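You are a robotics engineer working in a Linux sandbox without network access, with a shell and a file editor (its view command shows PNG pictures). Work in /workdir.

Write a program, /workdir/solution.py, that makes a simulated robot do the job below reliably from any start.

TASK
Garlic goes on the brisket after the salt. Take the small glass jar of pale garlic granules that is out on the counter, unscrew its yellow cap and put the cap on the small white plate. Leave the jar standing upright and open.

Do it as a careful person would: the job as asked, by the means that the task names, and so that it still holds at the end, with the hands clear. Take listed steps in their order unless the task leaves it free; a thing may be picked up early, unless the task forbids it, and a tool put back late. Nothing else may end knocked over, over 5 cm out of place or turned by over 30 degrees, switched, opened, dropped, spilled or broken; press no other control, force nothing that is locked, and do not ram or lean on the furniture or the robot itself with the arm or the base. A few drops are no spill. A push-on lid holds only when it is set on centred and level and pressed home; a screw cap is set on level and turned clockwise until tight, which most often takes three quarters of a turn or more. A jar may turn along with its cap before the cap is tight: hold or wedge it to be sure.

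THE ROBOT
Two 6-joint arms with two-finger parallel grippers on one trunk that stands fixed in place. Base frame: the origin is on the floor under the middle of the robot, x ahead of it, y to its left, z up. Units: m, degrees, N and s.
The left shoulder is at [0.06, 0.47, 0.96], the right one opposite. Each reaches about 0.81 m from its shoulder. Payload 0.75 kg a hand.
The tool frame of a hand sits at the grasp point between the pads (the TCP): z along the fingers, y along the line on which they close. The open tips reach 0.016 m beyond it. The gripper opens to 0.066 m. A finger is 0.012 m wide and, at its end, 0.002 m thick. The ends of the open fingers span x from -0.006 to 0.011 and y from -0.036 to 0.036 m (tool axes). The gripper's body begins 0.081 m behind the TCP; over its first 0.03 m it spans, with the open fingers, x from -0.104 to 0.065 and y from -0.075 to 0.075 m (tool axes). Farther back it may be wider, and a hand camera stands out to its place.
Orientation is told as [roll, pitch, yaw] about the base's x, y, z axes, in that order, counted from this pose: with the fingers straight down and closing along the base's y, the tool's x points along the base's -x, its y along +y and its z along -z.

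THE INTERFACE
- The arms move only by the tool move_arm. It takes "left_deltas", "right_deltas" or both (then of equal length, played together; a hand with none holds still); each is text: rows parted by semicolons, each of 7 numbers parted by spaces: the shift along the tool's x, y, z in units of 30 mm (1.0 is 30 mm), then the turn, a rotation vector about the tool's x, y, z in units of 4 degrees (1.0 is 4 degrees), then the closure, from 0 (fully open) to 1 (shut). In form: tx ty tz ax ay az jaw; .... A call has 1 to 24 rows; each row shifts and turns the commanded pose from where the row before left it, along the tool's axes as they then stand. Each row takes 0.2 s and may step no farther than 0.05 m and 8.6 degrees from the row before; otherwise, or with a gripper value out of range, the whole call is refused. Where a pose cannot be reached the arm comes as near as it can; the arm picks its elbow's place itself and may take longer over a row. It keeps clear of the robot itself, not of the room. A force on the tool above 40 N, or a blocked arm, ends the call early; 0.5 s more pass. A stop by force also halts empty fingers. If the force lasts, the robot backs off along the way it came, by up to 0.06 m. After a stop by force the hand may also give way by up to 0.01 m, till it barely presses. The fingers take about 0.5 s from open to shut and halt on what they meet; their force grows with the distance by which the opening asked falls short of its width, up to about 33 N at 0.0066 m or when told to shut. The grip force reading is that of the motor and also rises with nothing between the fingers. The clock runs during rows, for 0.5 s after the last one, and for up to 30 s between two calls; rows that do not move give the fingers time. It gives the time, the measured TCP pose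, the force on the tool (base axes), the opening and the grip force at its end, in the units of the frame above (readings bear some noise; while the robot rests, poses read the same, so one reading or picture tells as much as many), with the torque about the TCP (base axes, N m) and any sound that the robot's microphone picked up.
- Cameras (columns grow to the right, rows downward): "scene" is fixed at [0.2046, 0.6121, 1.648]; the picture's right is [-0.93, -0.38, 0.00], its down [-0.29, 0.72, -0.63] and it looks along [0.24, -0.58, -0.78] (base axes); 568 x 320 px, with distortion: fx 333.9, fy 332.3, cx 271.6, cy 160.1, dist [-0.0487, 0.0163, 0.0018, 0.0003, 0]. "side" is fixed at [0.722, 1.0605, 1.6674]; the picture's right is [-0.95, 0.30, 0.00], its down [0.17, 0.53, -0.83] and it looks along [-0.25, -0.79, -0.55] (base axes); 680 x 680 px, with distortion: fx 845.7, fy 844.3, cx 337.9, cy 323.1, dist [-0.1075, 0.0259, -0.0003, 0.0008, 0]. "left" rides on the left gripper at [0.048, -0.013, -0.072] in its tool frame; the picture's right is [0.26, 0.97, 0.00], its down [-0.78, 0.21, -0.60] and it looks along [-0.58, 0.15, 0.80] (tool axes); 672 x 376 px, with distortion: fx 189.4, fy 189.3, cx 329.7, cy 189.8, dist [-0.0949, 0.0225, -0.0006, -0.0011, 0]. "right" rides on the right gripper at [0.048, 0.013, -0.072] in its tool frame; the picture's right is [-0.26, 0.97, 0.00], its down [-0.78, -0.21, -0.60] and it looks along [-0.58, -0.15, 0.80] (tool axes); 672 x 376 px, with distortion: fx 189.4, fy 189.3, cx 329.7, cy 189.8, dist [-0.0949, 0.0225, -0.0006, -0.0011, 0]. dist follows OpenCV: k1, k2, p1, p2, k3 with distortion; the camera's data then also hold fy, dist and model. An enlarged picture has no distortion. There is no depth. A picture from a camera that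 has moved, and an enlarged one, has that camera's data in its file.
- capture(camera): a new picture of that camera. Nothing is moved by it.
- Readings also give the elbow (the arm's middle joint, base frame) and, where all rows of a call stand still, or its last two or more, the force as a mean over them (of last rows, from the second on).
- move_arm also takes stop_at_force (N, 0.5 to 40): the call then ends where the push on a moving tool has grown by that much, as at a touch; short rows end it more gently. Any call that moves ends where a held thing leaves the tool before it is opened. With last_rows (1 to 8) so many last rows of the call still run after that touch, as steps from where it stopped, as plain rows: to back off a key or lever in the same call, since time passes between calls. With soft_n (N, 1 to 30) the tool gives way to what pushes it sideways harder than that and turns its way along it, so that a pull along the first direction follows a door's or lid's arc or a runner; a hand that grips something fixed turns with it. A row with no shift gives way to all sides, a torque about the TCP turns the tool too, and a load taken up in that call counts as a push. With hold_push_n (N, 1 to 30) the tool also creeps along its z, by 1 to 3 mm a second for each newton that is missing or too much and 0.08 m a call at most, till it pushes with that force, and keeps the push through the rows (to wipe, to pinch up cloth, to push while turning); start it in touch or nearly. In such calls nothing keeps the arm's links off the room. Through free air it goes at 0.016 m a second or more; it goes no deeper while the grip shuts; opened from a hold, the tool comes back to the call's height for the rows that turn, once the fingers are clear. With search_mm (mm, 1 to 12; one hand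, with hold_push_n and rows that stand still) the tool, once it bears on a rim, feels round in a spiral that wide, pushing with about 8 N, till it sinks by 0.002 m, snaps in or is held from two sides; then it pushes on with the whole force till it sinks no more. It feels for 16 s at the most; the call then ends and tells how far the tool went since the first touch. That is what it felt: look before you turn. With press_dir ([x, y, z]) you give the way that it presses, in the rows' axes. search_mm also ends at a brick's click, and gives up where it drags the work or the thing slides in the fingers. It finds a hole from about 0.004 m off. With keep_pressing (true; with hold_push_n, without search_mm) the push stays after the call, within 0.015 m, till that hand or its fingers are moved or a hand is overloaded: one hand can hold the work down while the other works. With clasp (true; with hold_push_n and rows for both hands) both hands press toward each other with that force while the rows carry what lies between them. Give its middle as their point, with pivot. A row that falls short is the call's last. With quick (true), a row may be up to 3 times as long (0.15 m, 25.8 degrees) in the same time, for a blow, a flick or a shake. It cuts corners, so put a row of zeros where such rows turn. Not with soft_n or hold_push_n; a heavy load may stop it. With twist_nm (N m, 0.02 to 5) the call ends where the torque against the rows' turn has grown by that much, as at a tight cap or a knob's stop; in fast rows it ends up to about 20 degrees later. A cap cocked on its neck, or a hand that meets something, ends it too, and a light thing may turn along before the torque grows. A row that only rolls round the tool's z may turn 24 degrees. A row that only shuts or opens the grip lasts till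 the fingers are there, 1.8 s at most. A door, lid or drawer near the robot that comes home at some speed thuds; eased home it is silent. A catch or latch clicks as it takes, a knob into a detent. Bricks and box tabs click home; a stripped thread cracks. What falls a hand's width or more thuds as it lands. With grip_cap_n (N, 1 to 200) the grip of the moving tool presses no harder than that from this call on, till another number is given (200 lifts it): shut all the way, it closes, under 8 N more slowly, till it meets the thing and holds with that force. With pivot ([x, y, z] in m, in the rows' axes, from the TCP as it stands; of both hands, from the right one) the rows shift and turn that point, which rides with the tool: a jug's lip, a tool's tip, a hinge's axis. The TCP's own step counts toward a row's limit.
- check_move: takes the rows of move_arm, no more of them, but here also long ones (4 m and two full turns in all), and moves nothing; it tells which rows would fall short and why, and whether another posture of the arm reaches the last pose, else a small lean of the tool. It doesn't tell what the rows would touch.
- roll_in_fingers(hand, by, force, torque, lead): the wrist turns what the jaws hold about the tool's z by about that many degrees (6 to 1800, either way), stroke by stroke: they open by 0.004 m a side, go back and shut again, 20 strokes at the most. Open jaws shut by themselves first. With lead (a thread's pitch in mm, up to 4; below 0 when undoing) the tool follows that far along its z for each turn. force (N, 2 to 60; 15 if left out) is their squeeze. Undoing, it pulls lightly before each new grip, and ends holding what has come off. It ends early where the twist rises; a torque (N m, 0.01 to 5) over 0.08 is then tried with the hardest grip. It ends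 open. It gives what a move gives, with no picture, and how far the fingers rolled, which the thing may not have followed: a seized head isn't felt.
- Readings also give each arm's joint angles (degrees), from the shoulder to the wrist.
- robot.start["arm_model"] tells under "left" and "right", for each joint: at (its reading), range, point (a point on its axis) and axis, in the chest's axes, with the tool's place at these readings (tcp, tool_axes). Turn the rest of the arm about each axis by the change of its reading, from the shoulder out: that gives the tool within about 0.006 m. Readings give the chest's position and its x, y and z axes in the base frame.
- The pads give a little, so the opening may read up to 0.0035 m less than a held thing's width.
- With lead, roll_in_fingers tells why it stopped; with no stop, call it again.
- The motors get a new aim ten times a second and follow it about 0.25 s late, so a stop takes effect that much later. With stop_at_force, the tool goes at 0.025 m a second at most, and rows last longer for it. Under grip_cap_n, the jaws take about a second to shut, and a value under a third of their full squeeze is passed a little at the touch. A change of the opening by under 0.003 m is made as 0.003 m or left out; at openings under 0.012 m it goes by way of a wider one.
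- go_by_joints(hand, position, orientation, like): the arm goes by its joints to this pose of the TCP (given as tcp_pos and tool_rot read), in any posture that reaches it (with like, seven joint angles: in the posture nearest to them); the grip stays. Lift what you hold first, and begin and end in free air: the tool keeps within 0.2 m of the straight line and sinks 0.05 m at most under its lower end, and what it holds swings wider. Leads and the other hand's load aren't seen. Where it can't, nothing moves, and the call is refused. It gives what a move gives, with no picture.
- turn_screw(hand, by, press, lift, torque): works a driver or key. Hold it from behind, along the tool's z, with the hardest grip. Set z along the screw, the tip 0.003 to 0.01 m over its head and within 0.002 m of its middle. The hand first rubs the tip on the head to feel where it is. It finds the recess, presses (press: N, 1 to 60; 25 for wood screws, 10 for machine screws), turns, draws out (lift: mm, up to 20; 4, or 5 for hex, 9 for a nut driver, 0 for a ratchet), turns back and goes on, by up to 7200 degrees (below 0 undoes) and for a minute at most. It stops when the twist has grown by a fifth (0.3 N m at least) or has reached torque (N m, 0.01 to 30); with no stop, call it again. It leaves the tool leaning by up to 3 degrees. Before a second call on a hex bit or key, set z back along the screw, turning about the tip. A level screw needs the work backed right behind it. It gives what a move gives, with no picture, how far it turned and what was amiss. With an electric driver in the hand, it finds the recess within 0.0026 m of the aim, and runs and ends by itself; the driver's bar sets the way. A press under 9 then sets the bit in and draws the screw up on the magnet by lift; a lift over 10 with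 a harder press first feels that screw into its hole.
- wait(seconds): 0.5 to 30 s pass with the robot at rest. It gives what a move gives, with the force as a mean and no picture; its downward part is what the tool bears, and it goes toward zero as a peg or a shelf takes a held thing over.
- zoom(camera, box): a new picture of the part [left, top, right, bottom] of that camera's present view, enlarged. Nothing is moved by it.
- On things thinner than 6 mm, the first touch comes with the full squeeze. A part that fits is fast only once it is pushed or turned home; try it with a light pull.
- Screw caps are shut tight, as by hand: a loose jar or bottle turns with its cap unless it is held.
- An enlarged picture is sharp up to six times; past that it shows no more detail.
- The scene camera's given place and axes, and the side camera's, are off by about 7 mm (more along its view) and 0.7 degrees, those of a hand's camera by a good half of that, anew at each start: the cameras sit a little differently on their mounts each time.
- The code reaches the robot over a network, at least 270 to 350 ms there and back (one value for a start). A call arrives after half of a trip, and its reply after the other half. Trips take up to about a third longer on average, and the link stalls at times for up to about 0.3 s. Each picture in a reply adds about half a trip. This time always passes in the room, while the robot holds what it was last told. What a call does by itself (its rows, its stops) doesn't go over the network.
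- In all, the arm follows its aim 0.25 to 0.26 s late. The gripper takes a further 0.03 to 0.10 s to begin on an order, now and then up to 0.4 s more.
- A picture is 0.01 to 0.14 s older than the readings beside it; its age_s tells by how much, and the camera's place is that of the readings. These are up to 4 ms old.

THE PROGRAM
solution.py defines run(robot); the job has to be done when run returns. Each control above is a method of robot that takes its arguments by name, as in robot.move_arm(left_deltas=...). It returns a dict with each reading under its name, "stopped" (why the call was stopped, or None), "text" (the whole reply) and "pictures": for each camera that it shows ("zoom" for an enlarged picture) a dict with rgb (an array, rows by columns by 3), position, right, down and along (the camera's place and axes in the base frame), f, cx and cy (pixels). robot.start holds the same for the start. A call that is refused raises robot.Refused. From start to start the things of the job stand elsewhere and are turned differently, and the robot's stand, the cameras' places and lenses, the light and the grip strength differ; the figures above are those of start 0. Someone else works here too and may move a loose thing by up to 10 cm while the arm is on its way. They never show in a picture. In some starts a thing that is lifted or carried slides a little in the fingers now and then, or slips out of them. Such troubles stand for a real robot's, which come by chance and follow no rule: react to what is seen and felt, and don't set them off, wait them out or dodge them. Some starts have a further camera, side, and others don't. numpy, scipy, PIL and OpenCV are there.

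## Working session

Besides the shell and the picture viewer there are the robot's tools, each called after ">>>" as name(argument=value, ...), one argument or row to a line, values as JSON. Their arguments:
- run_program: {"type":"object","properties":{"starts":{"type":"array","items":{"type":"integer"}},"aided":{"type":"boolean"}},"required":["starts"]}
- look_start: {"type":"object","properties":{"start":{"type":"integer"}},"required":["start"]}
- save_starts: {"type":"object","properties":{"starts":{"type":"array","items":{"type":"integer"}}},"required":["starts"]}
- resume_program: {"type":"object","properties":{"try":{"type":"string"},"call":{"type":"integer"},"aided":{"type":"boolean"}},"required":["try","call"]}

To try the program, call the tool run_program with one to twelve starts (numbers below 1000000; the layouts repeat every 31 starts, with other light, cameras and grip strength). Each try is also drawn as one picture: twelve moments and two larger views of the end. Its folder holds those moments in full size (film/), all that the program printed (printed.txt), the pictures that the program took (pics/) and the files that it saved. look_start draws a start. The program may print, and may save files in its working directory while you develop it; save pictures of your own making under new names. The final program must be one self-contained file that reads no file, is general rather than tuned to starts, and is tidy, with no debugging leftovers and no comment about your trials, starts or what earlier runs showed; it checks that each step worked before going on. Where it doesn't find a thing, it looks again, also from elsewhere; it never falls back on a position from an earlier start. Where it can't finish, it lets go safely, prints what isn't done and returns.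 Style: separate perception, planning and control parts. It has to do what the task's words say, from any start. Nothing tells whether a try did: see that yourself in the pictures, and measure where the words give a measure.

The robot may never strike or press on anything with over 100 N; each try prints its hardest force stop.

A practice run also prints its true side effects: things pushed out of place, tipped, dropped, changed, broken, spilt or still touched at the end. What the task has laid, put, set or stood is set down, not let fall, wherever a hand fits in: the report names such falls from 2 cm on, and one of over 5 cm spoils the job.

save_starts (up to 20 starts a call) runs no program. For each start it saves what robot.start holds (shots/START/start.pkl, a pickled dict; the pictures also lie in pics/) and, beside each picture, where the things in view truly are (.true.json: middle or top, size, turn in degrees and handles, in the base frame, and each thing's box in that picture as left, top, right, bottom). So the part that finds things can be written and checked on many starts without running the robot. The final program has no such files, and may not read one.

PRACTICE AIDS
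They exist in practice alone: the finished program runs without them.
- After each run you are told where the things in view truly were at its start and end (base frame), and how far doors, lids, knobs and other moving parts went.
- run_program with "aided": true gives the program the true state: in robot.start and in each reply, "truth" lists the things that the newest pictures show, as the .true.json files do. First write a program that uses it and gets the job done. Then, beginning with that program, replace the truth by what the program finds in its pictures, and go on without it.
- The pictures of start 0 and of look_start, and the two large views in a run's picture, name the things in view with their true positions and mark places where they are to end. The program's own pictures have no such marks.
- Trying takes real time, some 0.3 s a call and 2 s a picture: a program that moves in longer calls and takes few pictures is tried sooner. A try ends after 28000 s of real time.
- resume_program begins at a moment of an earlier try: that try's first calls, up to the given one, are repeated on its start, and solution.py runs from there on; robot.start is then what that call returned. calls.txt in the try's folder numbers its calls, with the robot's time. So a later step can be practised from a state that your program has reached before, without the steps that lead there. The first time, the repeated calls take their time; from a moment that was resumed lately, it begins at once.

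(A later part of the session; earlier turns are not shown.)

```bash
cd /workdir && sed -n 1,460p solution.py
```

```text
"""Open the jar of garlic granules and put its cap on the small white plate.

The right hand takes the jar from the side and holds it down on the counter where the
left hand can get above it. The left hand unscrews the cap stroke by stroke and sets
it on the plate, and the right hand stands the jar up again. The arms' readings are off
by some degrees, so every grip is guided by the gripping hand's own camera.
"""
from collections import namedtuple

import cv2
import numpy as np
from scipy.optimize import least_squares
from scipy.spatial.transform import Rotation

# Lengths are in metres and angles in degrees.
UP = np.array([0.0, 0.0, 1.0])
COUNTER_Z = 0.91
WORK_AREA = ((0.24, 0.74), (-0.46, 0.54))   # the stretch of counter before the robot (x, y)
JAR_RADIUS = 0.0215
CAP_HEIGHT = 0.094                          # of the cap's middle over the jar's foot
CAP_RADIUS = 0.0195
CAP_HALF = 0.009
PLATE_RADIUS = 0.099
PLATE_RIM = 0.02
PLATE_FLOOR = 0.006


def unit(vector):
    return vector / np.linalg.norm(vector, axis=-1, keepdims=True)


def turn(axis, degrees):
    return Rotation.from_rotvec(unit(np.asarray(axis, float)) * np.radians(degrees)).as_matrix()


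def angle_between(a, b):
    return np.degrees(np.arccos(np.clip(unit(a) @ unit(b), -1.0, 1.0)))


def heading(degrees):
    return np.array([np.cos(np.radians(degrees)), np.sin(np.radians(degrees)), 0.0])


def across(vector, axis):
    """The part of a vector that is square to a unit axis."""
    return vector - np.multiply.outer(vector @ axis, axis)


Pose = namedtuple("Pose", "place axes")     # axes: the tool's x, y and z as columns
Cap = namedtuple("Cap", "centre axis")      # axis: unit vector out of the cap's top
Patch = namedtuple("Patch", "middle area hull")
Layout = namedtuple("Layout", "plate edge trust")


# ------------------------------------------------------------------------------------
# Perception
# ------------------------------------------------------------------------------------

class View:
    """A picture and its camera, in the base frame; shift corrects the camera's place."""

    def __init__(self, camera, picture, shift=0.0):
        self.camera = camera
        self.rgb = np.asarray(picture["rgb"], np.float32)
        self.origin = np.array(picture["position"], float) + shift
        self.axes = np.array([picture["right"], picture["down"], picture["along"]], float)
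        self.focal = np.array([picture["f"], picture.get("fy", picture["f"])], float)
        self.middle = np.array([picture["cx"], picture["cy"]], float)
        self.lens = np.array(picture.get("dist", np.zeros(5)), float)
        self.size = np.array(self.rgb.shape[1::-1])

    def _distort(self, flat):
        k1, k2, p1, p2, k3 = self.lens
        x, y = flat[..., 0], flat[..., 1]
        r2 = x * x + y * y
        gain = 1 + r2 * (k1 + r2 * (k2 + r2 * k3))
        return np.stack([x * gain + 2 * p1 * x * y + p2 * (r2 + 2 * x * x),
                         y * gain + 2 * p2 * x * y + p1 * (r2 + 2 * y * y)], -1)

    def project(self, points):
        local = (points - self.origin) @ self.axes.T
        flat = np.clip(local[..., :2] / np.maximum(local[..., 2:], 1e-6), -5, 5)
        return self._distort(flat) * self.focal + self.middle

    def ray(self, pixel):
        seen = (np.asarray(pixel, float) - self.middle) / self.focal
        flat = seen.copy()
        for _ in range(20):
            flat += seen - self._distort(flat)
        return unit(np.append(flat, 1.0) @ self.axes)

    def shows(self, pixels):
        return np.all((pixels > 1) & (pixels < self.size - 2), axis=-1)

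    def normals(self, points, tangents):
        """Pixels of points on edges, and the edges' normals in the picture."""
        pixels = self.project(points)
        along = unit(self.project(points + 1e-4 * tangents) - pixels + 1e-12)
        return pixels, np.stack([-along[..., 1], along[..., 0]], -1)

    def from_above(self, height, step):
        """The work area as a map (rows along y), taking all that shows to lie at a height."""
        xs, ys = (np.arange(low, high, step) for low, high in WORK_AREA)
        pixels = self.project(np.stack(np.broadcast_arrays(xs, ys[:, None], height), -1))
        return sample(self.rgb, pixels), self.shows(pixels), xs, ys


def sample(image, pixels):
    pixels = pixels.astype(np.float32)
    return cv2.remap(image, pixels[..., 0], pixels[..., 1], cv2.INTER_LINEAR,
                     borderMode=cv2.BORDER_REPLICATE)


def gradient(image, blur):
    smooth = cv2.GaussianBlur(image, (0, 0), blur)
    return np.stack([cv2.Sobel(smooth, -1, 1, 0), cv2.Sobel(smooth, -1, 0, 1)], -1) / 8


def log_brightness(rgb):
    return np.log(rgb.mean(-1) + 12)


def slope_across(slopes, pixels, normals):
    return (sample(slopes, pixels) * normals).sum(-1)


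def grid(*ranges):
    return np.stack(np.meshgrid(*ranges, indexing="ij"), -1).reshape(-1, len(ranges))


# The straight edges of a finger, in mm: tool x, distance outward from its tip, tool z.
FINGER_EDGES = np.array([
    [[9.5, 0.0, 15.7], [-1.1, 0.0, 15.9]],
    [[-1.1, 0.0, 15.9], [-22.9, 6.1, -45.0]],
    [[9.5, 0.0, 15.7], [18.6, 5.1, -35.0]],
    [[9.5, -0.3, 15.7], [17.7, 22.7, -30.0]],
    [[2.6, 1.8, -2.3], [10.5, 5.8, -42.0]],
    [[2.6, 1.8, -2.3], [-14.6, 6.6, -50.0]]]) / 1000
MOUNT_SPREAD = np.array([0.003, 0.003, 0.006])      # right, down and along a camera's view


def camera_mount_error(view, tool, gap, pictures):
    """Where a hand's camera truly sits (tool axes), from how its open fingers show. The view
    gives the geometry; the pictures show the fingers before different backgrounds."""
    start, end = FINGER_EDGES[:, :1] + [0, gap / 2, 0], FINGER_EDGES[:, 1:] + [0, gap / 2, 0]
    points = (start + (end - start) * np.linspace(0.15, 0.85, 9)[:, None]).reshape(-1, 3)
    tangents = np.repeat(unit(end - start)[:, 0], 9, axis=0)
    points, tangents = (np.vstack([a, a * [1, -1, 1]]) @ tool.axes.T for a in (points, tangents))
    points += tool.place
    _, normals = view.normals(points, tangents)
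    best = np.zeros(3)
    for blur, span, step, doubt in ((2.5, 0.008, 0.001, 0.003), (1.0, 0.0018, 0.0003, 0.0)):
        steps = np.arange(-span, span + step / 2, step)
        shifts = best + grid(steps, steps, 2.5 * steps)
        pixels = view.project(points - (shifts @ view.axes)[:, None])
        score = 0.0
        for rgb in pictures:
            strength = np.abs(slope_across(gradient(log_brightness(rgb), blur), pixels, normals))
            score += np.sqrt(np.minimum(strength, 0.04 / blur)).mean(1)
        best = shifts[(score * (1 - doubt * ((shifts / MOUNT_SPREAD) ** 2).sum(1))).argmax()]
    return best @ view.axes @ tool.axes


SATURATIONS = (0.5, 0.36, 0.25)     # the cap's full colour, then as a lamp may wash it out


def yellowness(rgb):
    return np.minimum(rgb[..., 0], rgb[..., 1]) - rgb[..., 2]


def yellow_patches(view, saturation):
    """Convex hulls of the patches of the cap's colour. A highlight may cut a cap in two, so
    patches that lie close together are also given as one."""
    red, green, blue = np.moveaxis(cv2.GaussianBlur(view.rgb, (0, 0), 0.7), -1, 0)
    spread = red - blue
    hue = (green - blue) / np.maximum(spread, 1)
    mask = (spread > saturation * red) & (spread > 24) & (hue > 0.62) & (hue < 1.04)
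    mask = cv2.morphologyEx(mask.astype(np.uint8), cv2.MORPH_OPEN, np.ones((3, 3), np.uint8))
    contours = cv2.findContours(mask, cv2.RETR_EXTERNAL, cv2.CHAIN_APPROX_SIMPLE)[0]
    hulls = [cv2.convexHull(c) for c in contours if cv2.contourArea(c) > 8]
    grown = np.zeros_like(mask)
    for hull in hulls:
        cv2.fillConvexPoly(grown, hull, 1)
        cv2.polylines(grown, [hull], True, 1, int(2 + 0.5 * np.sqrt(cv2.contourArea(hull))))
    labels = cv2.connectedComponents(grown)[1]
    groups = {}
    for hull in hulls:
        groups.setdefault(labels[hull[0, 0, 1], hull[0, 0, 0]], []).append(hull)
    hulls += [cv2.convexHull(np.vstack(group)) for group in groups.values() if len(group) > 1]
    patches = []
    for hull in hulls:
        moments = cv2.moments(hull)
        if moments["m00"] > 20:
            patches.append(Patch(np.array([moments["m10"], moments["m01"]]) / moments["m00"],
                                 moments["m00"] + cv2.arcLength(hull, True) / 2, hull))
    return patches


def cylinder_points(view, cap, radius, heights, arcs):
    """Points and tangents on a cylinder about the cap's axis. An arc counts from the side
    that faces the camera; at -1 and 1 the wall turns out of sight."""
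    toward = across(view.origin - cap.centre, cap.axis)
    limit = np.arccos(min(radius / np.linalg.norm(toward), 0.99))
    front = unit(toward)
    side = np.cross(cap.axis, front)
    heights, arcs = (a.reshape(-1, 1) for a in np.broadcast_arrays(heights, arcs))
    angles = np.sign(arcs) * np.interp(np.abs(arcs), [0, 1, 2], [0, limit, np.pi])
    outward = np.cos(angles) * front + np.sin(angles) * side
    return cap.centre + radius * outward + heights * cap.axis, np.cross(cap.axis, outward)


def wall_outline(view, cap, radius, heights):
    """Points and tangents on the two lines where a cylinder's wall turns out of sight."""
    points, _ = cylinder_points(view, cap, radius, heights, np.array([[-1.0], [1.0]]))
    return points, np.repeat([-cap.axis, cap.axis], len(heights), axis=0)


def cap_outline(view, cap):
    """Points and tangents round the yellow that a camera sees of the cap. They run so
    that the normals in the picture point outward."""
    near = np.linspace(-0.85, 0.85, 18)
    far = 2 * np.sign(near) - near
    shows_top = (view.origin - cap.centre) @ cap.axis > CAP_HALF
    top, tangents = cylinder_points(view, cap, CAP_RADIUS - 0.0014, CAP_HALF - 0.0004,
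                                    far if shows_top else near)
    parts = [cylinder_points(view, cap, CAP_RADIUS, -CAP_HALF, near),
             (top, tangents if shows_top else -tangents),
             wall_outline(view, cap, CAP_RADIUS - 0.0005, np.linspace(-0.005, 0.006, 5))]
    return tuple(np.vstack(part) for part in zip(*parts))


def body_outline(view, cap):
    return wall_outline(view, cap, JAR_RADIUS, np.linspace(0.008, 0.07, 16) - CAP_HEIGHT)


def cap_area(view, cap):
    """How many pixels a cap would cover."""
    pixels = view.project(cap_outline(view, cap)[0]).astype(np.float32)
    return cv2.contourArea(cv2.convexHull(pixels))


def in_work_area(point):
    return all(low < value < high for value, (low, high) in zip(point, WORK_AREA))


def caps_at_height(view, height, saturation):
    """Places of the yellow patches that are as large as a cap at that height, the best first."""
    found = []
    for patch in yellow_patches(view, saturation):
        ray = view.ray(patch.middle)
        if ray[2] < -0.2:
            centre = view.origin + ray * (height - view.origin[2]) / ray[2]
            misfit = abs(np.log(patch.area / cap_area(view, Cap(centre, UP))))
            if in_work_area(centre) and misfit < 0.8:
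                found.append((misfit, centre))
    return [centre for _, centre in sorted(found, key=lambda entry: entry[0])]


def body_colours(view, cap):
    """Colours on the side of a jar under a cap: five strips, each from foot to shoulder."""
    points, _ = cylinder_points(view, cap, JAR_RADIUS, np.linspace(0.01, 0.07, 12) - CAP_HEIGHT,
                                np.linspace(-0.5, 0.5, 5)[:, None])
    return sample(view.rgb, view.project(points).reshape(5, -1, 2))


def has_pale_body(view, cap):
    """Whether what stands under a cap is light and of little colour, as garlic is."""
    colours = body_colours(view, cap)
    return np.mean((colours.min(-1) > 0.5 * colours.max(-1)) & (colours.max(-1) > 70)) > 0.5


def find_jar(view):
    """The foot of the closed garlic jar on the counter, or None."""
    for centre in caps_at_height(view, COUNTER_Z + CAP_HEIGHT, SATURATIONS[0]):
        if has_pale_body(view, Cap(centre, UP)):
            return centre - CAP_HEIGHT * UP
    return None


def find_loose_cap(view, near, within):
    """The point under a cap that lies on the counter or the plate, near a place, or None.
    Farther afield only the full colour counts, since the garlic itself is pale yellow."""
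    for saturation in SATURATIONS if within <= PLATE_RADIUS else SATURATIONS[:1]:
        for centre in caps_at_height(view, COUNTER_Z + CAP_HALF, saturation):
            if np.linalg.norm((centre - near)[:2]) < within:
                return centre - CAP_HALF * UP
    return None


def tilted(axis, by):
    """An axis leant by two small angles (radians) in directions square to it."""
    first = unit(np.cross(axis, np.eye(3)[np.abs(axis).argmin()]))
    return unit(axis + by[0] * first + by[1] * np.cross(axis, first))


def nearest_edges(view, slopes, outline, reach, falling):
    """The strongest edge within reach (pixels) across each outline point: its pixel, its
    normal and a weight. If falling, only a fall toward the outside counts."""
    pixels, normals = view.normals(*outline)
    steps = np.arange(-reach, reach + 0.01, 0.25)
    probes = pixels[:, None] + normals[:, None] * steps[:, None]
    slope = slope_across(slopes, probes, normals[:, None])
    strength = -slope if falling else np.abs(slope)
    peaks = strength.argmax(1)
    found = probes[np.arange(len(probes)), peaks]
    weights = np.clip(strength.max(1) / max(np.median(strength.max(1)), 1e-6), 0, 1)
    return found, normals, weights * view.shows(found) * (peaks > 0) * (peaks < len(steps) - 1)


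def refine_cap(view, cap, likely_axis, reach, colour_slopes, body_slopes=None):
    """One round of fitting the outlines to the picture's edges: (cap, share that fits)."""
    outlines = [cap_outline]
    edges = [nearest_edges(view, colour_slopes, cap_outline(view, cap), reach, True)]
    if body_slopes is not None:
        outlines.append(body_outline)
        edges.append(nearest_edges(view, body_slopes, body_outline(view, cap), reach, False))
    found, normals, weights = (np.concatenate(part) for part in zip(*edges))

    def changed(change):
        return Cap(cap.centre + change[:3] / 1000, tilted(cap.axis, np.radians(change[3:])))

    def gaps(trial):
        points = np.vstack([outline(view, trial)[0] for outline in outlines])
        return ((view.project(points) - found) * normals).sum(1)

    def residuals(change):
        trial = changed(change)
        return np.concatenate([gaps(trial) * weights, np.degrees(trial.axis - likely_axis) / 6])

    best = changed(least_squares(residuals, np.zeros(5), loss="cauchy",
                                 f_scale=max(0.7, reach / 5), max_nfev=8).x)
    fits = (np.abs(gaps(best)) < 1.5) & (weights > 0.25)
    return best, fits[:len(edges[0][0])].mean()


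def edge_clarity(view, slopes, outline, parts, shifts=np.zeros((1, 3))):
    """How well all parts of an outline show, from 0 to 1, for each shift of it."""
    _, normals = view.normals(*outline)
    pixels = view.project(outline[0] + shifts[:, None])
    strength = np.sqrt(np.minimum(np.abs(slope_across(slopes, pixels, normals)) / 0.06, 1))
    means = (strength * view.shows(pixels)).reshape(len(shifts), parts, -1).mean(2)
    return means.prod(1) ** (1 / parts)


def lean_of_body(view, cap, body_slopes):
    """The axis through the cap, near the given one, along which both walls of the jar show."""
    def score(by):
        outline = body_outline(view, Cap(cap.centre, tilted(cap.axis, np.radians(by))))
        return edge_clarity(view, body_slopes, outline, 2)[0] * (1 - by @ by / 500)

    leans = np.arange(-8.0, 8.1, 1.0)
    return tilted(cap.axis, np.radians(max(grid(leans, leans), key=score)))


def jar_stands(view, cap):
    """Whether a pale jar, with its walls and its foot, shows about where it would under a cap."""
    slopes = gradient(log_brightness(view.rgb), 1.2)
    steps = np.arange(-0.012, 0.0121, 0.001)
    shifts = grid(steps, steps, steps[::4]) @ view.axes
    best = (0.0, cap)
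    for lean in np.arange(-4.0, 4.1, 2.0):
        trial = Cap(cap.centre, turn(cap.centre - view.origin, lean) @ cap.axis)
        foot = cylinder_points(view, trial, JAR_RADIUS, -CAP_HEIGHT, np.linspace(-0.7, 0.7, 16))
        outline = [np.vstack(part) for part in zip(body_outline(view, trial), foot)]
        clarity = edge_clarity(view, slopes, outline, 3, shifts)
        if clarity.max() > best[0]:
            best = (clarity.max(), Cap(trial.centre + shifts[clarity.argmax()], trial.axis))
    colours = body_colours(view, best[1])
    shades = np.median(log_brightness(colours), axis=0)
    return best[0] > 0.68 and np.ptp(shades) < 1.2


def cap_of_patch(view, patch, axis):
    """The cap with that axis which would show as large as a patch, and where it does."""
    ray, distance = view.ray(patch.middle), 0.12
    for _ in range(4):
        ratio = cap_area(view, Cap(view.origin + ray * distance, axis)) / patch.area
        distance = np.clip(distance * np.sqrt(ratio), 0.04, 2.0)
    return Cap(view.origin + ray * distance, axis)


def search_cap(view, cap, colour):
    """The place near a rough guess where the outline best parts yellow from the rest."""
    points, tangents = cap_outline(view, cap)
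    _, normals = view.normals(points, tangents)
    sight = cap.centre - view.origin
    margin = normals * view.focal * 0.0012 / np.linalg.norm(sight)
    aside = np.arange(-0.012, 0.0121, 0.0012)
    shifts = grid(aside, aside, np.arange(-0.25, 0.251, 0.025)) @ np.array([*view.axes[:2], sight])
    pixels = view.project(points + shifts[:, None])
    contrast = sample(colour, pixels - margin) - sample(colour, pixels + margin)
    score = (np.sqrt(np.maximum(contrast, 0)) * view.shows(pixels)).mean(1)
    return Cap(cap.centre + shifts[score.argmax()], cap.axis)


def is_yellow(view, cap):
    """Whether the wall of a cap at that place shows the cap's full colour."""
    points, _ = cylinder_points(view, cap, CAP_RADIUS, np.array([[-0.004], [0.003]]),
                                np.linspace(-0.7, 0.7, 15))
    colours = sample(view.rgb, view.project(points)[None])[0]
    return np.median(yellowness(colours) / (colours.max(1) + 1)) > 0.25


def measure_cap(view, expected, tolerance):
    """The pose of the cap on its jar from a close picture, or None if none is near the
    expected one."""
    colour = cv2.GaussianBlur(yellowness(view.rgb), (0, 0), 1.0)
    colour_slopes = gradient(yellowness(view.rgb), 1.0)
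    best, best_share = None, 0.5
    for saturation in SATURATIONS:
        for patch in sorted(yellow_patches(view, saturation), key=lambda patch: -patch.area)[:6]:
            cap = cap_of_patch(view, patch, expected.axis)
            if np.linalg.norm(cap.centre - expected.centre) > tolerance + 0.03:
                continue
            cap = search_cap(view, cap, colour)
            for reach in (5, 3):
                cap, share = refine_cap(view, cap, expected.axis, reach, colour_slopes)
            if (share > best_share and np.linalg.norm(cap.centre - expected.centre) < tolerance
                    and is_yellow(view, cap)):
                best, best_share = cap, share
        if best_share > 0.75:
            break
    if best is not None:
        body_slopes = gradient(log_brightness(view.rgb), 1.2)
        best = Cap(best.centre, lean_of_body(view, Cap(best.centre, expected.axis), body_slopes))
        for reach in (3, 2):
            best, _ = refine_cap(view, best, expected.axis, reach, colour_slopes, body_slopes)
    return best


def find_plate(view):
    """The middle of the plate's foot and the share of its rim that shows, or None."""
    step, height = 0.003, COUNTER_Z + PLATE_RIM
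    top, shown, xs, ys = view.from_above(height, step)
    smooth = cv2.GaussianBlur(top, (0, 0), 1.0)
    white = ((smooth.min(-1) > 0.72 * smooth.max(-1)) & (smooth.min(-1) > 95) & shown)
    slopes = gradient(log_brightness(top), 1.3)
    slopes /= np.linalg.norm(slopes, axis=-1, keepdims=True) + 0.03
    slopes *= (cv2.dilate(white.astype(np.uint8), np.ones((5, 5), np.uint8)) * shown)[..., None]
    offsets = np.stack(np.meshgrid(np.arange(-40, 41), np.arange(-40, 41)), -1) * step
    radii = np.linalg.norm(offsets, axis=-1)
    inward = -offsets / np.maximum(radii, step)[..., None]
    best = (0.0, None, None)

    def correlate(image, kernel):
        return cv2.filter2D(image.astype(np.float32), -1, kernel.astype(np.float32),
                            borderType=cv2.BORDER_CONSTANT)

    disc = radii < 0.085
    filled = correlate(white, disc / disc.sum())
    for radius in PLATE_RADIUS * np.arange(0.91, 1.1, 0.03):
        ring = np.exp(-((radii - radius) / step) ** 2)
        ring /= ring.sum()
        rim = sum(correlate(slopes[..., i], ring * inward[..., i]) for i in (0, 1)) * (filled > 0.2)
        if rim.max() > best[0]:
            best = (rim.max(), np.unravel_index(rim.argmax(), rim.shape), radius)
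    share, cell, radius = best
    if share < 0.3:
        return None
    return np.array([xs[cell[1]], ys[cell[0]], COUNTER_Z]), share
```

```bash
cd /workdir && sed -n 460,900p solution.py
```

```text
    return np.array([xs[cell[1]], ys[cell[0]], COUNTER_Z]), share


def find_counter_edge(view, jar):
    """The x of the counter's front edge: the first long line from the jar toward the robot."""
    top, shown, xs, ys = view.from_above(COUNTER_Z, 0.002)
    change = cv2.Sobel(cv2.GaussianBlur(np.log(top + 12), (0, 0), 1.0), -1, 1, 0) / 8
    rows = np.flatnonzero(np.abs(ys - jar[1] - 0.05) < 0.3)[::3, None]
    columns = np.flatnonzero(xs < jar[0] - JAR_RADIUS - 0.015)
    line = np.zeros(len(columns))
    for slant in np.linspace(-0.03, 0.03, 7):
        slanted = np.maximum(columns + np.rint(slant * (rows - rows.mean())).astype(int), 0)
        strip = change[rows, slanted] * shown[rows, slanted, None]
        line = np.maximum(line, np.abs(np.median(strip, axis=0)).max(-1))
    edges = columns[line > 0.022]
    return xs[edges[-1]] if len(edges) else None


def read_counter(view, jar, sightings):
    """Plate and counter edge, moved by as much as this camera misplaces a jar whose place is
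    known. If the jar is hidden now, the camera's earlier sighting of it serves."""
    found = find_plate(view)
    if found is None:
        return None
    plate, trust = found
    seen = find_jar(view)
    if seen is None:
        seen, trust = sightings.get(view.camera, jar), trust - 0.2
    offset = jar - seen
    edge = find_counter_edge(view, seen)
    if edge is None:
        edge = min(seen[0], plate[0]) - 0.05
    return Layout(plate + offset, edge + max(offset[0], -0.03), trust - 3 * np.linalg.norm(offset))


# ------------------------------------------------------------------------------------
# Planning
# ------------------------------------------------------------------------------------

SHOULDERS = {"left": np.array([0.06, 0.47, 0.96]), "right": np.array([0.06, -0.47, 0.96])}
HAND_LENGTH = 0.2       # from the wrist to the TCP
EASY_REACH = 0.575      # from the shoulder to the wrist
FAR_REACH = 0.588       # beyond this, the elbow is too straight for fine moves
GRIP_HEIGHT = 0.054     # of the holding hand's TCP over the jar's foot
GRIP_DIP = 15.0         # keeps the camera under that hand off the counter
GRIP_SHORT = 0.003      # how far that TCP stays short of the jar's axis
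GRIP_SKEW = 22.0        # between the fingers and the line from the shoulder: a bent wrist
CAP_IN_HAND = np.array([0.003, 0.0, 0.01])
HOVER = 0.028           # drawn back by this, the fingertips are clear above the cap

# The outermost points of the open left hand: fingertips, finger roots, camera and body.
HAND_POINTS = np.vstack([
    grid([0.003], [-0.036, 0.036], [0.016]), grid([-0.023, 0.02], [-0.056, 0.056], [-0.04]),
    grid([0.035, 0.07], [-0.04, 0.015], [-0.06]),
    grid(np.linspace(-0.104, 0.065, 5), np.linspace(-0.075, 0.075, 5), [-0.081])])

Station = namedtuple("Station", "foot axis")
Lookout = namedtuple("Lookout", "place facing lean by_hand")

# Places for the left hand: out of the fixed cameras' way, or overlooking the counter itself.
LOOKOUTS = (Lookout((0.30, 0.42, 1.17), -45, 0, False), Lookout((0.30, 0.60, 1.17), -60, 0, False),
            Lookout((0.35, 0.17, 1.17), -50, 22, True), Lookout((0.35, 0.36, 1.17), -45, 22, True))


def hand_axes(fingers, back):
    """Tool axes with the fingers along one direction and the hand's back (-x) toward another."""
    z = unit(fingers)
    x = -unit(across(np.asarray(back, float), z))
    return np.column_stack([x, np.cross(z, x), z])


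def shifted(pose, by):
    return Pose(pose.place + by, pose.axes)


def drawn_back(pose, by):
    return shifted(pose, -by * pose.axes[:, 2])


def turned(pose, rotation, about):
    return Pose(about + rotation @ (pose.place - about), rotation @ pose.axes)


def cap_in(pose, cap):
    """A cap in a tool's own axes."""
    return Cap(pose.axes.T @ (cap.centre - pose.place), pose.axes.T @ cap.axis)


def cap_at(pose, held):
    """The reverse of cap_in."""
    return Cap(pose.place + pose.axes @ held.centre, pose.axes @ held.axis)


def on_counter(point):
    return across(point, UP) + COUNTER_Z * UP


def foot_of(cap):
    return cap.centre - CAP_HEIGHT * cap.axis


def cap_over(foot, axis=UP):
    return Cap(foot + CAP_HEIGHT * axis, axis)


def stretch(hand, pose):
    """How far the wrist is from the shoulder at a pose."""
    return np.linalg.norm(pose.place - HAND_LENGTH * pose.axes[:, 2] - SHOULDERS[hand])


def inward(point, hand="left"):
    """The level direction from a point toward a shoulder."""
    return unit(across(SHOULDERS[hand] - point, UP))


def approach_for(foot):
    """The level direction in which the right hand's fingers point at a jar."""
    return -inward(foot, "right") @ turn(UP, -GRIP_SKEW).T


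def side_grip(cap, approach, back=0.0, up=0.0):
    """The right hand's pose round the jar's body, or short of it and over it."""
    ahead = unit(across(approach, cap.axis))
    dip = np.radians(GRIP_DIP)
    return Pose(foot_of(cap) + (GRIP_HEIGHT + up) * cap.axis - (GRIP_SHORT + back) * ahead,
                hand_axes(np.cos(dip) * ahead - np.sin(dip) * cap.axis, cap.axis))


def top_grip(cap, back, up=0.0):
    """The left hand's pose round the cap, or over it."""
    axes = hand_axes(-cap.axis, back)
    return Pose(cap.centre - axes @ CAP_IN_HAND + up * cap.axis, axes)


def leaning(point, degrees, axis=UP):
    """An axis through a point, leant toward the left shoulder."""
    return turn(np.cross(UP, inward(point)), degrees) @ axis


def lean_for_reach(points, length):
    """The least lean that puts the left wrist, that far up from each point, in easy reach."""
    leans = np.arange(0.0, 61.0)
    way = np.atleast_2d(points) - SHOULDERS["left"]
    out = np.linalg.norm(way[:, :2], axis=1)[:, None] - length * np.sin(np.radians(leans))
    over = way[:, 2:] + length * np.cos(np.radians(leans))
    return leans[np.maximum(np.hypot(out, over), EASY_REACH).argmin(1)]


def distance_to_lines(point, starts, ends):
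    """How near some straight stretches come to a point."""
    ways = ends - starts
    shares = ((point - starts) * ways).sum(-1) / np.maximum((ways ** 2).sum(-1), 1e-9)
    return np.linalg.norm(starts + np.clip(shares, 0, 1)[..., None] * ways - point, axis=-1)


def plan_station(jar, plate, edge):
    """Where to hold the jar for opening: on the counter, with jar and hand off the plate both
    there and on the way, in the left hand's reach with little lean, and near where it stands."""
    feet = grid(np.arange(edge + 0.05, 0.56, 0.005), np.arange(-0.35, 0.16, 0.005), [COUNTER_Z])
    leans = lean_for_reach(feet, CAP_HEIGHT + CAP_IN_HAND[2] + HOVER + HAND_LENGTH)
    room = distance_to_lines(plate, feet, feet - HAND_LENGTH * approach_for(feet))
    passing = distance_to_lines(plate, jar, feet)
    costs = (leans + 20 * np.linalg.norm(feet - jar, axis=1)
             + 150 * np.maximum(0.17 - room, 0) + 5000 * np.maximum(0.15 - room, 0)
             + 5000 * np.maximum(min(0.14, np.linalg.norm(jar - plate)) - passing, 0)
             + 150 * np.maximum(edge + 0.07 - feet[:, 0], 0)
             + 5000 * np.maximum(feet[:, 1] - plate[1], 0))
    best = costs.argmin()
    return Station(feet[best], leaning(feet[best], leans[best]))


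def rim_drop(radius, axis):
    """How far the rim of a tilted disc hangs below its middle."""
    return radius * np.linalg.norm(axis[:2])


def ground_under(cap):
    """The point under a jar's foot that is level with its lowest rim."""
    return foot_of(cap) - rim_drop(JAR_RADIUS, cap.axis) * UP


def carrying_pose(held, ground, axis, up):
    """The right hand's pose that holds the jar in it over a point, along an axis."""
    axes = hand_axes(axis, -approach_for(ground)) @ hand_axes(held.axis, [0, 0, -1]).T
    return Pose(ground + (rim_drop(JAR_RADIUS, axis) + up) * UP - axes @ foot_of(held), axes)


def sits_well(held):
    """Whether the jar is where it belongs in the right hand. Any lower, the two hands could
    meet; any higher, that hand's camera could touch the counter."""
    jar = cap_over(np.zeros(3))
    ideal = cap_in(side_grip(jar, heading(0)), jar)
    slide = held.centre - ideal.centre
    return (-0.006 < slide @ ideal.axis < 0.009 and np.linalg.norm(slide) < 0.012
            and angle_between(held.axis, ideal.axis) < 10)


def low_grip(ground, swing, up):
    """The left hand's pose for a cap on or over a point, leaning as far as reach asks. At
    no swing the hand's back faces away from the shoulder."""
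    lean = lean_for_reach(ground, CAP_HALF + CAP_IN_HAND[2] + HOVER + HAND_LENGTH)[0]
    axis = leaning(ground, lean)
    back = turn(UP, swing) @ -inward(ground)
    return top_grip(Cap(ground + (CAP_HALF + up) * UP, axis), back)


def lookout_pose(lookout):
    fingers = turn(np.cross(heading(lookout.facing), UP), lookout.lean) @ -UP
    return Pose(np.array(lookout.place), hand_axes(fingers, heading(lookout.facing)))


def viewing_pose(ground, swing, up):
    """The left hand's pose from which its camera looks at a point past the fingers."""
    pose = low_grip(ground, swing, up)
    return within_reach("left", shifted(pose, 0.5 * up * across(pose.axes[:, 0], UP)))


def surface_at(point, plate):
    """A point of the counter, raised to the plate's surface where that lies over it."""
    radii = (0.06, PLATE_RADIUS + 0.01, PLATE_RADIUS + 0.02)
    return point + UP * np.interp(np.linalg.norm(point - plate), radii, (PLATE_FLOOR, PLATE_RIM, 0))


def picking_grip(ground, jar):
    """The left hand's pose round a cap that lies at a point, turned and leant so that it is
    in reach and clear of the jar; None if there is no such pose."""
    for lean, swing in grid((0, 12, 24, 36), (0, 25, -25, 50, -50, 75, -75)):
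        toward = turn(UP, swing) @ inward(ground)
        axis = turn(np.cross(UP, toward), lean) @ UP
        pose = top_grip(Cap(ground + (CAP_HALF + 0.003) * UP, axis), -toward)
        room = distance_to_lines(pose.place + HAND_POINTS @ pose.axes.T, jar, jar + 0.08 * UP)
        in_reach = stretch("left", drawn_back(pose, HOVER)) < EASY_REACH
        if in_reach and room.min() > JAR_RADIUS + 0.015:
            return pose
    return None


def spot_on(plate):
    """Where the cap goes: the plate's middle, or a little nearer if that is far to reach."""
    way = across(plate - SHOULDERS["left"], UP)
    nearer = np.clip(np.linalg.norm(way) - 0.52, 0.0, 0.02)
    return plate + PLATE_FLOOR * UP - nearer * unit(way)


def within_reach(hand, pose):
    """A pose, drawn level toward the shoulder as far as easy reach asks."""
    step = 0.002 * inward(pose.place, hand)
    for _ in range(150):
        if stretch(hand, pose) > EASY_REACH + 0.002:
            pose = shifted(pose, step)
    return pose


def twist_between(start, goal):
    """The shift and the turn (radians) from one pose to another, in the base frame."""
    return np.append(goal.place - start.place,
                     Rotation.from_matrix(goal.axes @ start.axes.T).as_rotvec())


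def twisted(pose, twist):
    return Pose(pose.place + twist[:3], Rotation.from_rotvec(twist[3:]).as_matrix() @ pose.axes)


def straight_path(start, goal, step, step_degrees=6.0):
    """Evenly spaced poses after the start, up to the goal."""
    twist = twist_between(start, goal)
    count = 1 + int(max(np.linalg.norm(twist[:3]) / step,
                        np.degrees(np.linalg.norm(twist[3:])) / step_degrees))
    return [twisted(start, twist * index / count) for index in range(1, count + 1)]


def rows_through(start, aims, jaw):
    """Rows of move_arm that lead from a pose through others."""
    rows = []
    for aim in aims:
        for pose in straight_path(start, aim, 0.045, 8.0):
            shift, spin = twist_between(start, pose).reshape(2, 3) @ start.axes
            rows.append([*(shift / 0.03), *(np.degrees(spin) / 4), jaw])
            start = pose
    return rows


class Linkage:
    """An arm's joints (in radians). Each sticks until its motor has wound up against the
    friction, so an aim has to lead a joint by that much in the direction that it is to go."""

    def __init__(self, model, chest):
        self.zero, self.axes = np.radians(model["at"]), np.array(model["axis"], float)
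        self.points = np.array(model["point"]) + chest
        self.tool = Pose(np.array(model["tcp"]) + chest, np.array(model["tool_axes"]).T)

    def state(self, angles):
        """The tool's pose and its Jacobian."""
        rotation, shift, axes, points = np.eye(3), np.zeros(3), [], []
        for axis, point, angle in zip(self.axes, self.points, angles - self.zero):
            axes.append(rotation @ axis)
            points.append(rotation @ point + shift)
            rotation = rotation @ Rotation.from_rotvec(axis * angle).as_matrix()
            shift = points[-1] - rotation @ point
        pose = Pose(rotation @ self.tool.place + shift, rotation @ self.tool.axes)
        return pose, np.hstack([np.cross(axes, pose.place - points), axes]).T

    def wound(self, wind, change, pose):
        """The wind after the joints have turned. The shoulder's friction grows with its load."""
        reach = np.linalg.norm((pose.place - self.points[1])[:2])
        full = np.radians([0.12, 0.15 + 1.6 * reach, 0.0, 0.33, 0.15, 0.25, 0.1])
        return np.clip(wind + 8 * change, -full, full)

    def lead(self, start, path, angles, wind):
        """The aims that take the tool along a path, and the joints' wind at its end."""
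        aims, first_wind = [], wind
        drift = twist_between(start, self.state(angles)[0])
        for pose in path:
            reached, jacobian = self.state(angles)
            miss = twist_between(reached, twisted(pose, drift))
            change = np.linalg.lstsq(jacobian, miss, rcond=0.005)[0]
            angles, wind = angles + change, self.wound(wind, change, pose)
            aims.append(twisted(pose, jacobian @ (wind - first_wind)))
        return aims, wind


# ------------------------------------------------------------------------------------
# Control
# ------------------------------------------------------------------------------------

OPEN, AJAR, SHUT = 0.0, 0.18, 1.0
FEEL_STEP = 0.005
FEEL_PUSH = 0.013       # the joints' friction alone doesn't hold a hand back by this much


class Setback(Exception):
    """A step didn't work; the text tells what was noticed."""


class Rig:
    """The robot and its newest readings."""

    def __init__(self, robot):
        self.robot, self.reply = robot, robot.start

    def ask(self, control, **arguments):
        try:
            return getattr(self.robot, control)(**arguments)
        except self.robot.Refused as refusal:
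            raise Setback(f"{control} was refused: {refusal}") from refusal

    def move_arm(self, **arguments):
        self.reply = self.ask("move_arm", **arguments)
        return self.reply["stopped"]

    def view(self, camera, shift=0.0):
        return View(camera, self.ask("capture", camera=camera)["pictures"][camera], shift)

    def fixed_views(self):
        fitted = self.robot.start["pictures"]
        return [self.view(camera) for camera in ("scene", "side") if camera in fitted]


class Arm:
    """One arm with its gripper and camera."""

    def __init__(self, rig, name):
        self.rig, self.name, self.jaw = rig, name, OPEN
        self.linkage = Linkage(rig.reply["arm_model"][name], np.array(rig.reply["chest position"]))
        self.wind = np.zeros(7)
        self.first_view, self.first_pose = View(name, rig.reply["pictures"][name]), self.pose
        self.finger_pictures = [self.first_view.rgb]
        self.mount_error = np.zeros(3)

    @property
    def pose(self):
        angles = self.rig.reply[self.name + "_tool_rot"]
        return Pose(np.array(self.rig.reply[self.name + "_tcp_pos"], float),
                    Rotation.from_euler("xyz", angles, degrees=True).as_matrix() * [-1, 1, -1])

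    @property
    def angles(self):
        return np.radians(self.rig.reply[self.name + "_joint angles"])

    @property
    def gap(self):
        return self.rig.reply[self.name + "_finger_gap"]

    def holds(self, radius=None):
        """Whether the fingers are shut on something, or on something of that radius."""
        if radius is None:
            return self.jaw == SHUT and self.gap > 0.008
        return self.jaw == SHUT and abs(self.gap - 2 * radius + 0.002) < 0.0035

    def play(self, rows, **options):
        """Runs rows of move_arm; tells why they were stopped, if they were."""
        for first in range(0, len(rows), 24):
            text = "; ".join(" ".join(f"{value:.4f}" for value in row)
                             for row in rows[first:first + 24])
            stopped = self.rig.move_arm(**{self.name + "_deltas": text}, **options)
            if stopped:
                self.wind = np.zeros(7)
                return stopped
        return None

    def move(self, goal, step=0.03):
        """One straight move; tells why it was stopped, if it was."""
        start = self.pose
        path = straight_path(start, goal, step)
        aims, self.wind = self.linkage.lead(start, path, self.angles, self.wind)
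        stopped = self.play(rows_through(start, aims, self.jaw))
        return stopped

    def shift(self, by, step=0.03):
        return self.move(shifted(self.pose, by), step)

    def miss(self, goal):
        """How far off a pose the tool is; three degrees count as much as five millimetres."""
        shift, spin = np.linalg.norm(twist_between(self.pose, goal).reshape(2, 3), axis=1)
        return max(shift, 0.1 * spin)

    def settle(self, goal, within, step=0.03):
        """Moves to a pose and makes up for what is left. A hand that is held up on the way
        takes its push back."""
        push = np.zeros(3)
        for attempt in range(4):
            if self.miss(goal) < within:
                return
            stopped = self.move(goal, step)
            push = np.zeros(3) if stopped else push + goal.place - self.pose.place
            if attempt and self.miss(goal) > max(within, 0.012):
                self.shift(-push)
                raise Setback(f"the {self.name} hand was held up")

    def set_jaw(self, jaw):
        self.jaw = jaw
        self.play([[0, 0, 0, 0, 0, 0, jaw]] * 2)

    def touch_down(self):
        """Lowers what the hand holds, step by step, till the hand no longer follows; then
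        takes the push back."""
        push = 0.0
        for _ in range(16):
            height = self.pose.place[2]
            if self.shift(-FEEL_STEP * UP):
                break
```

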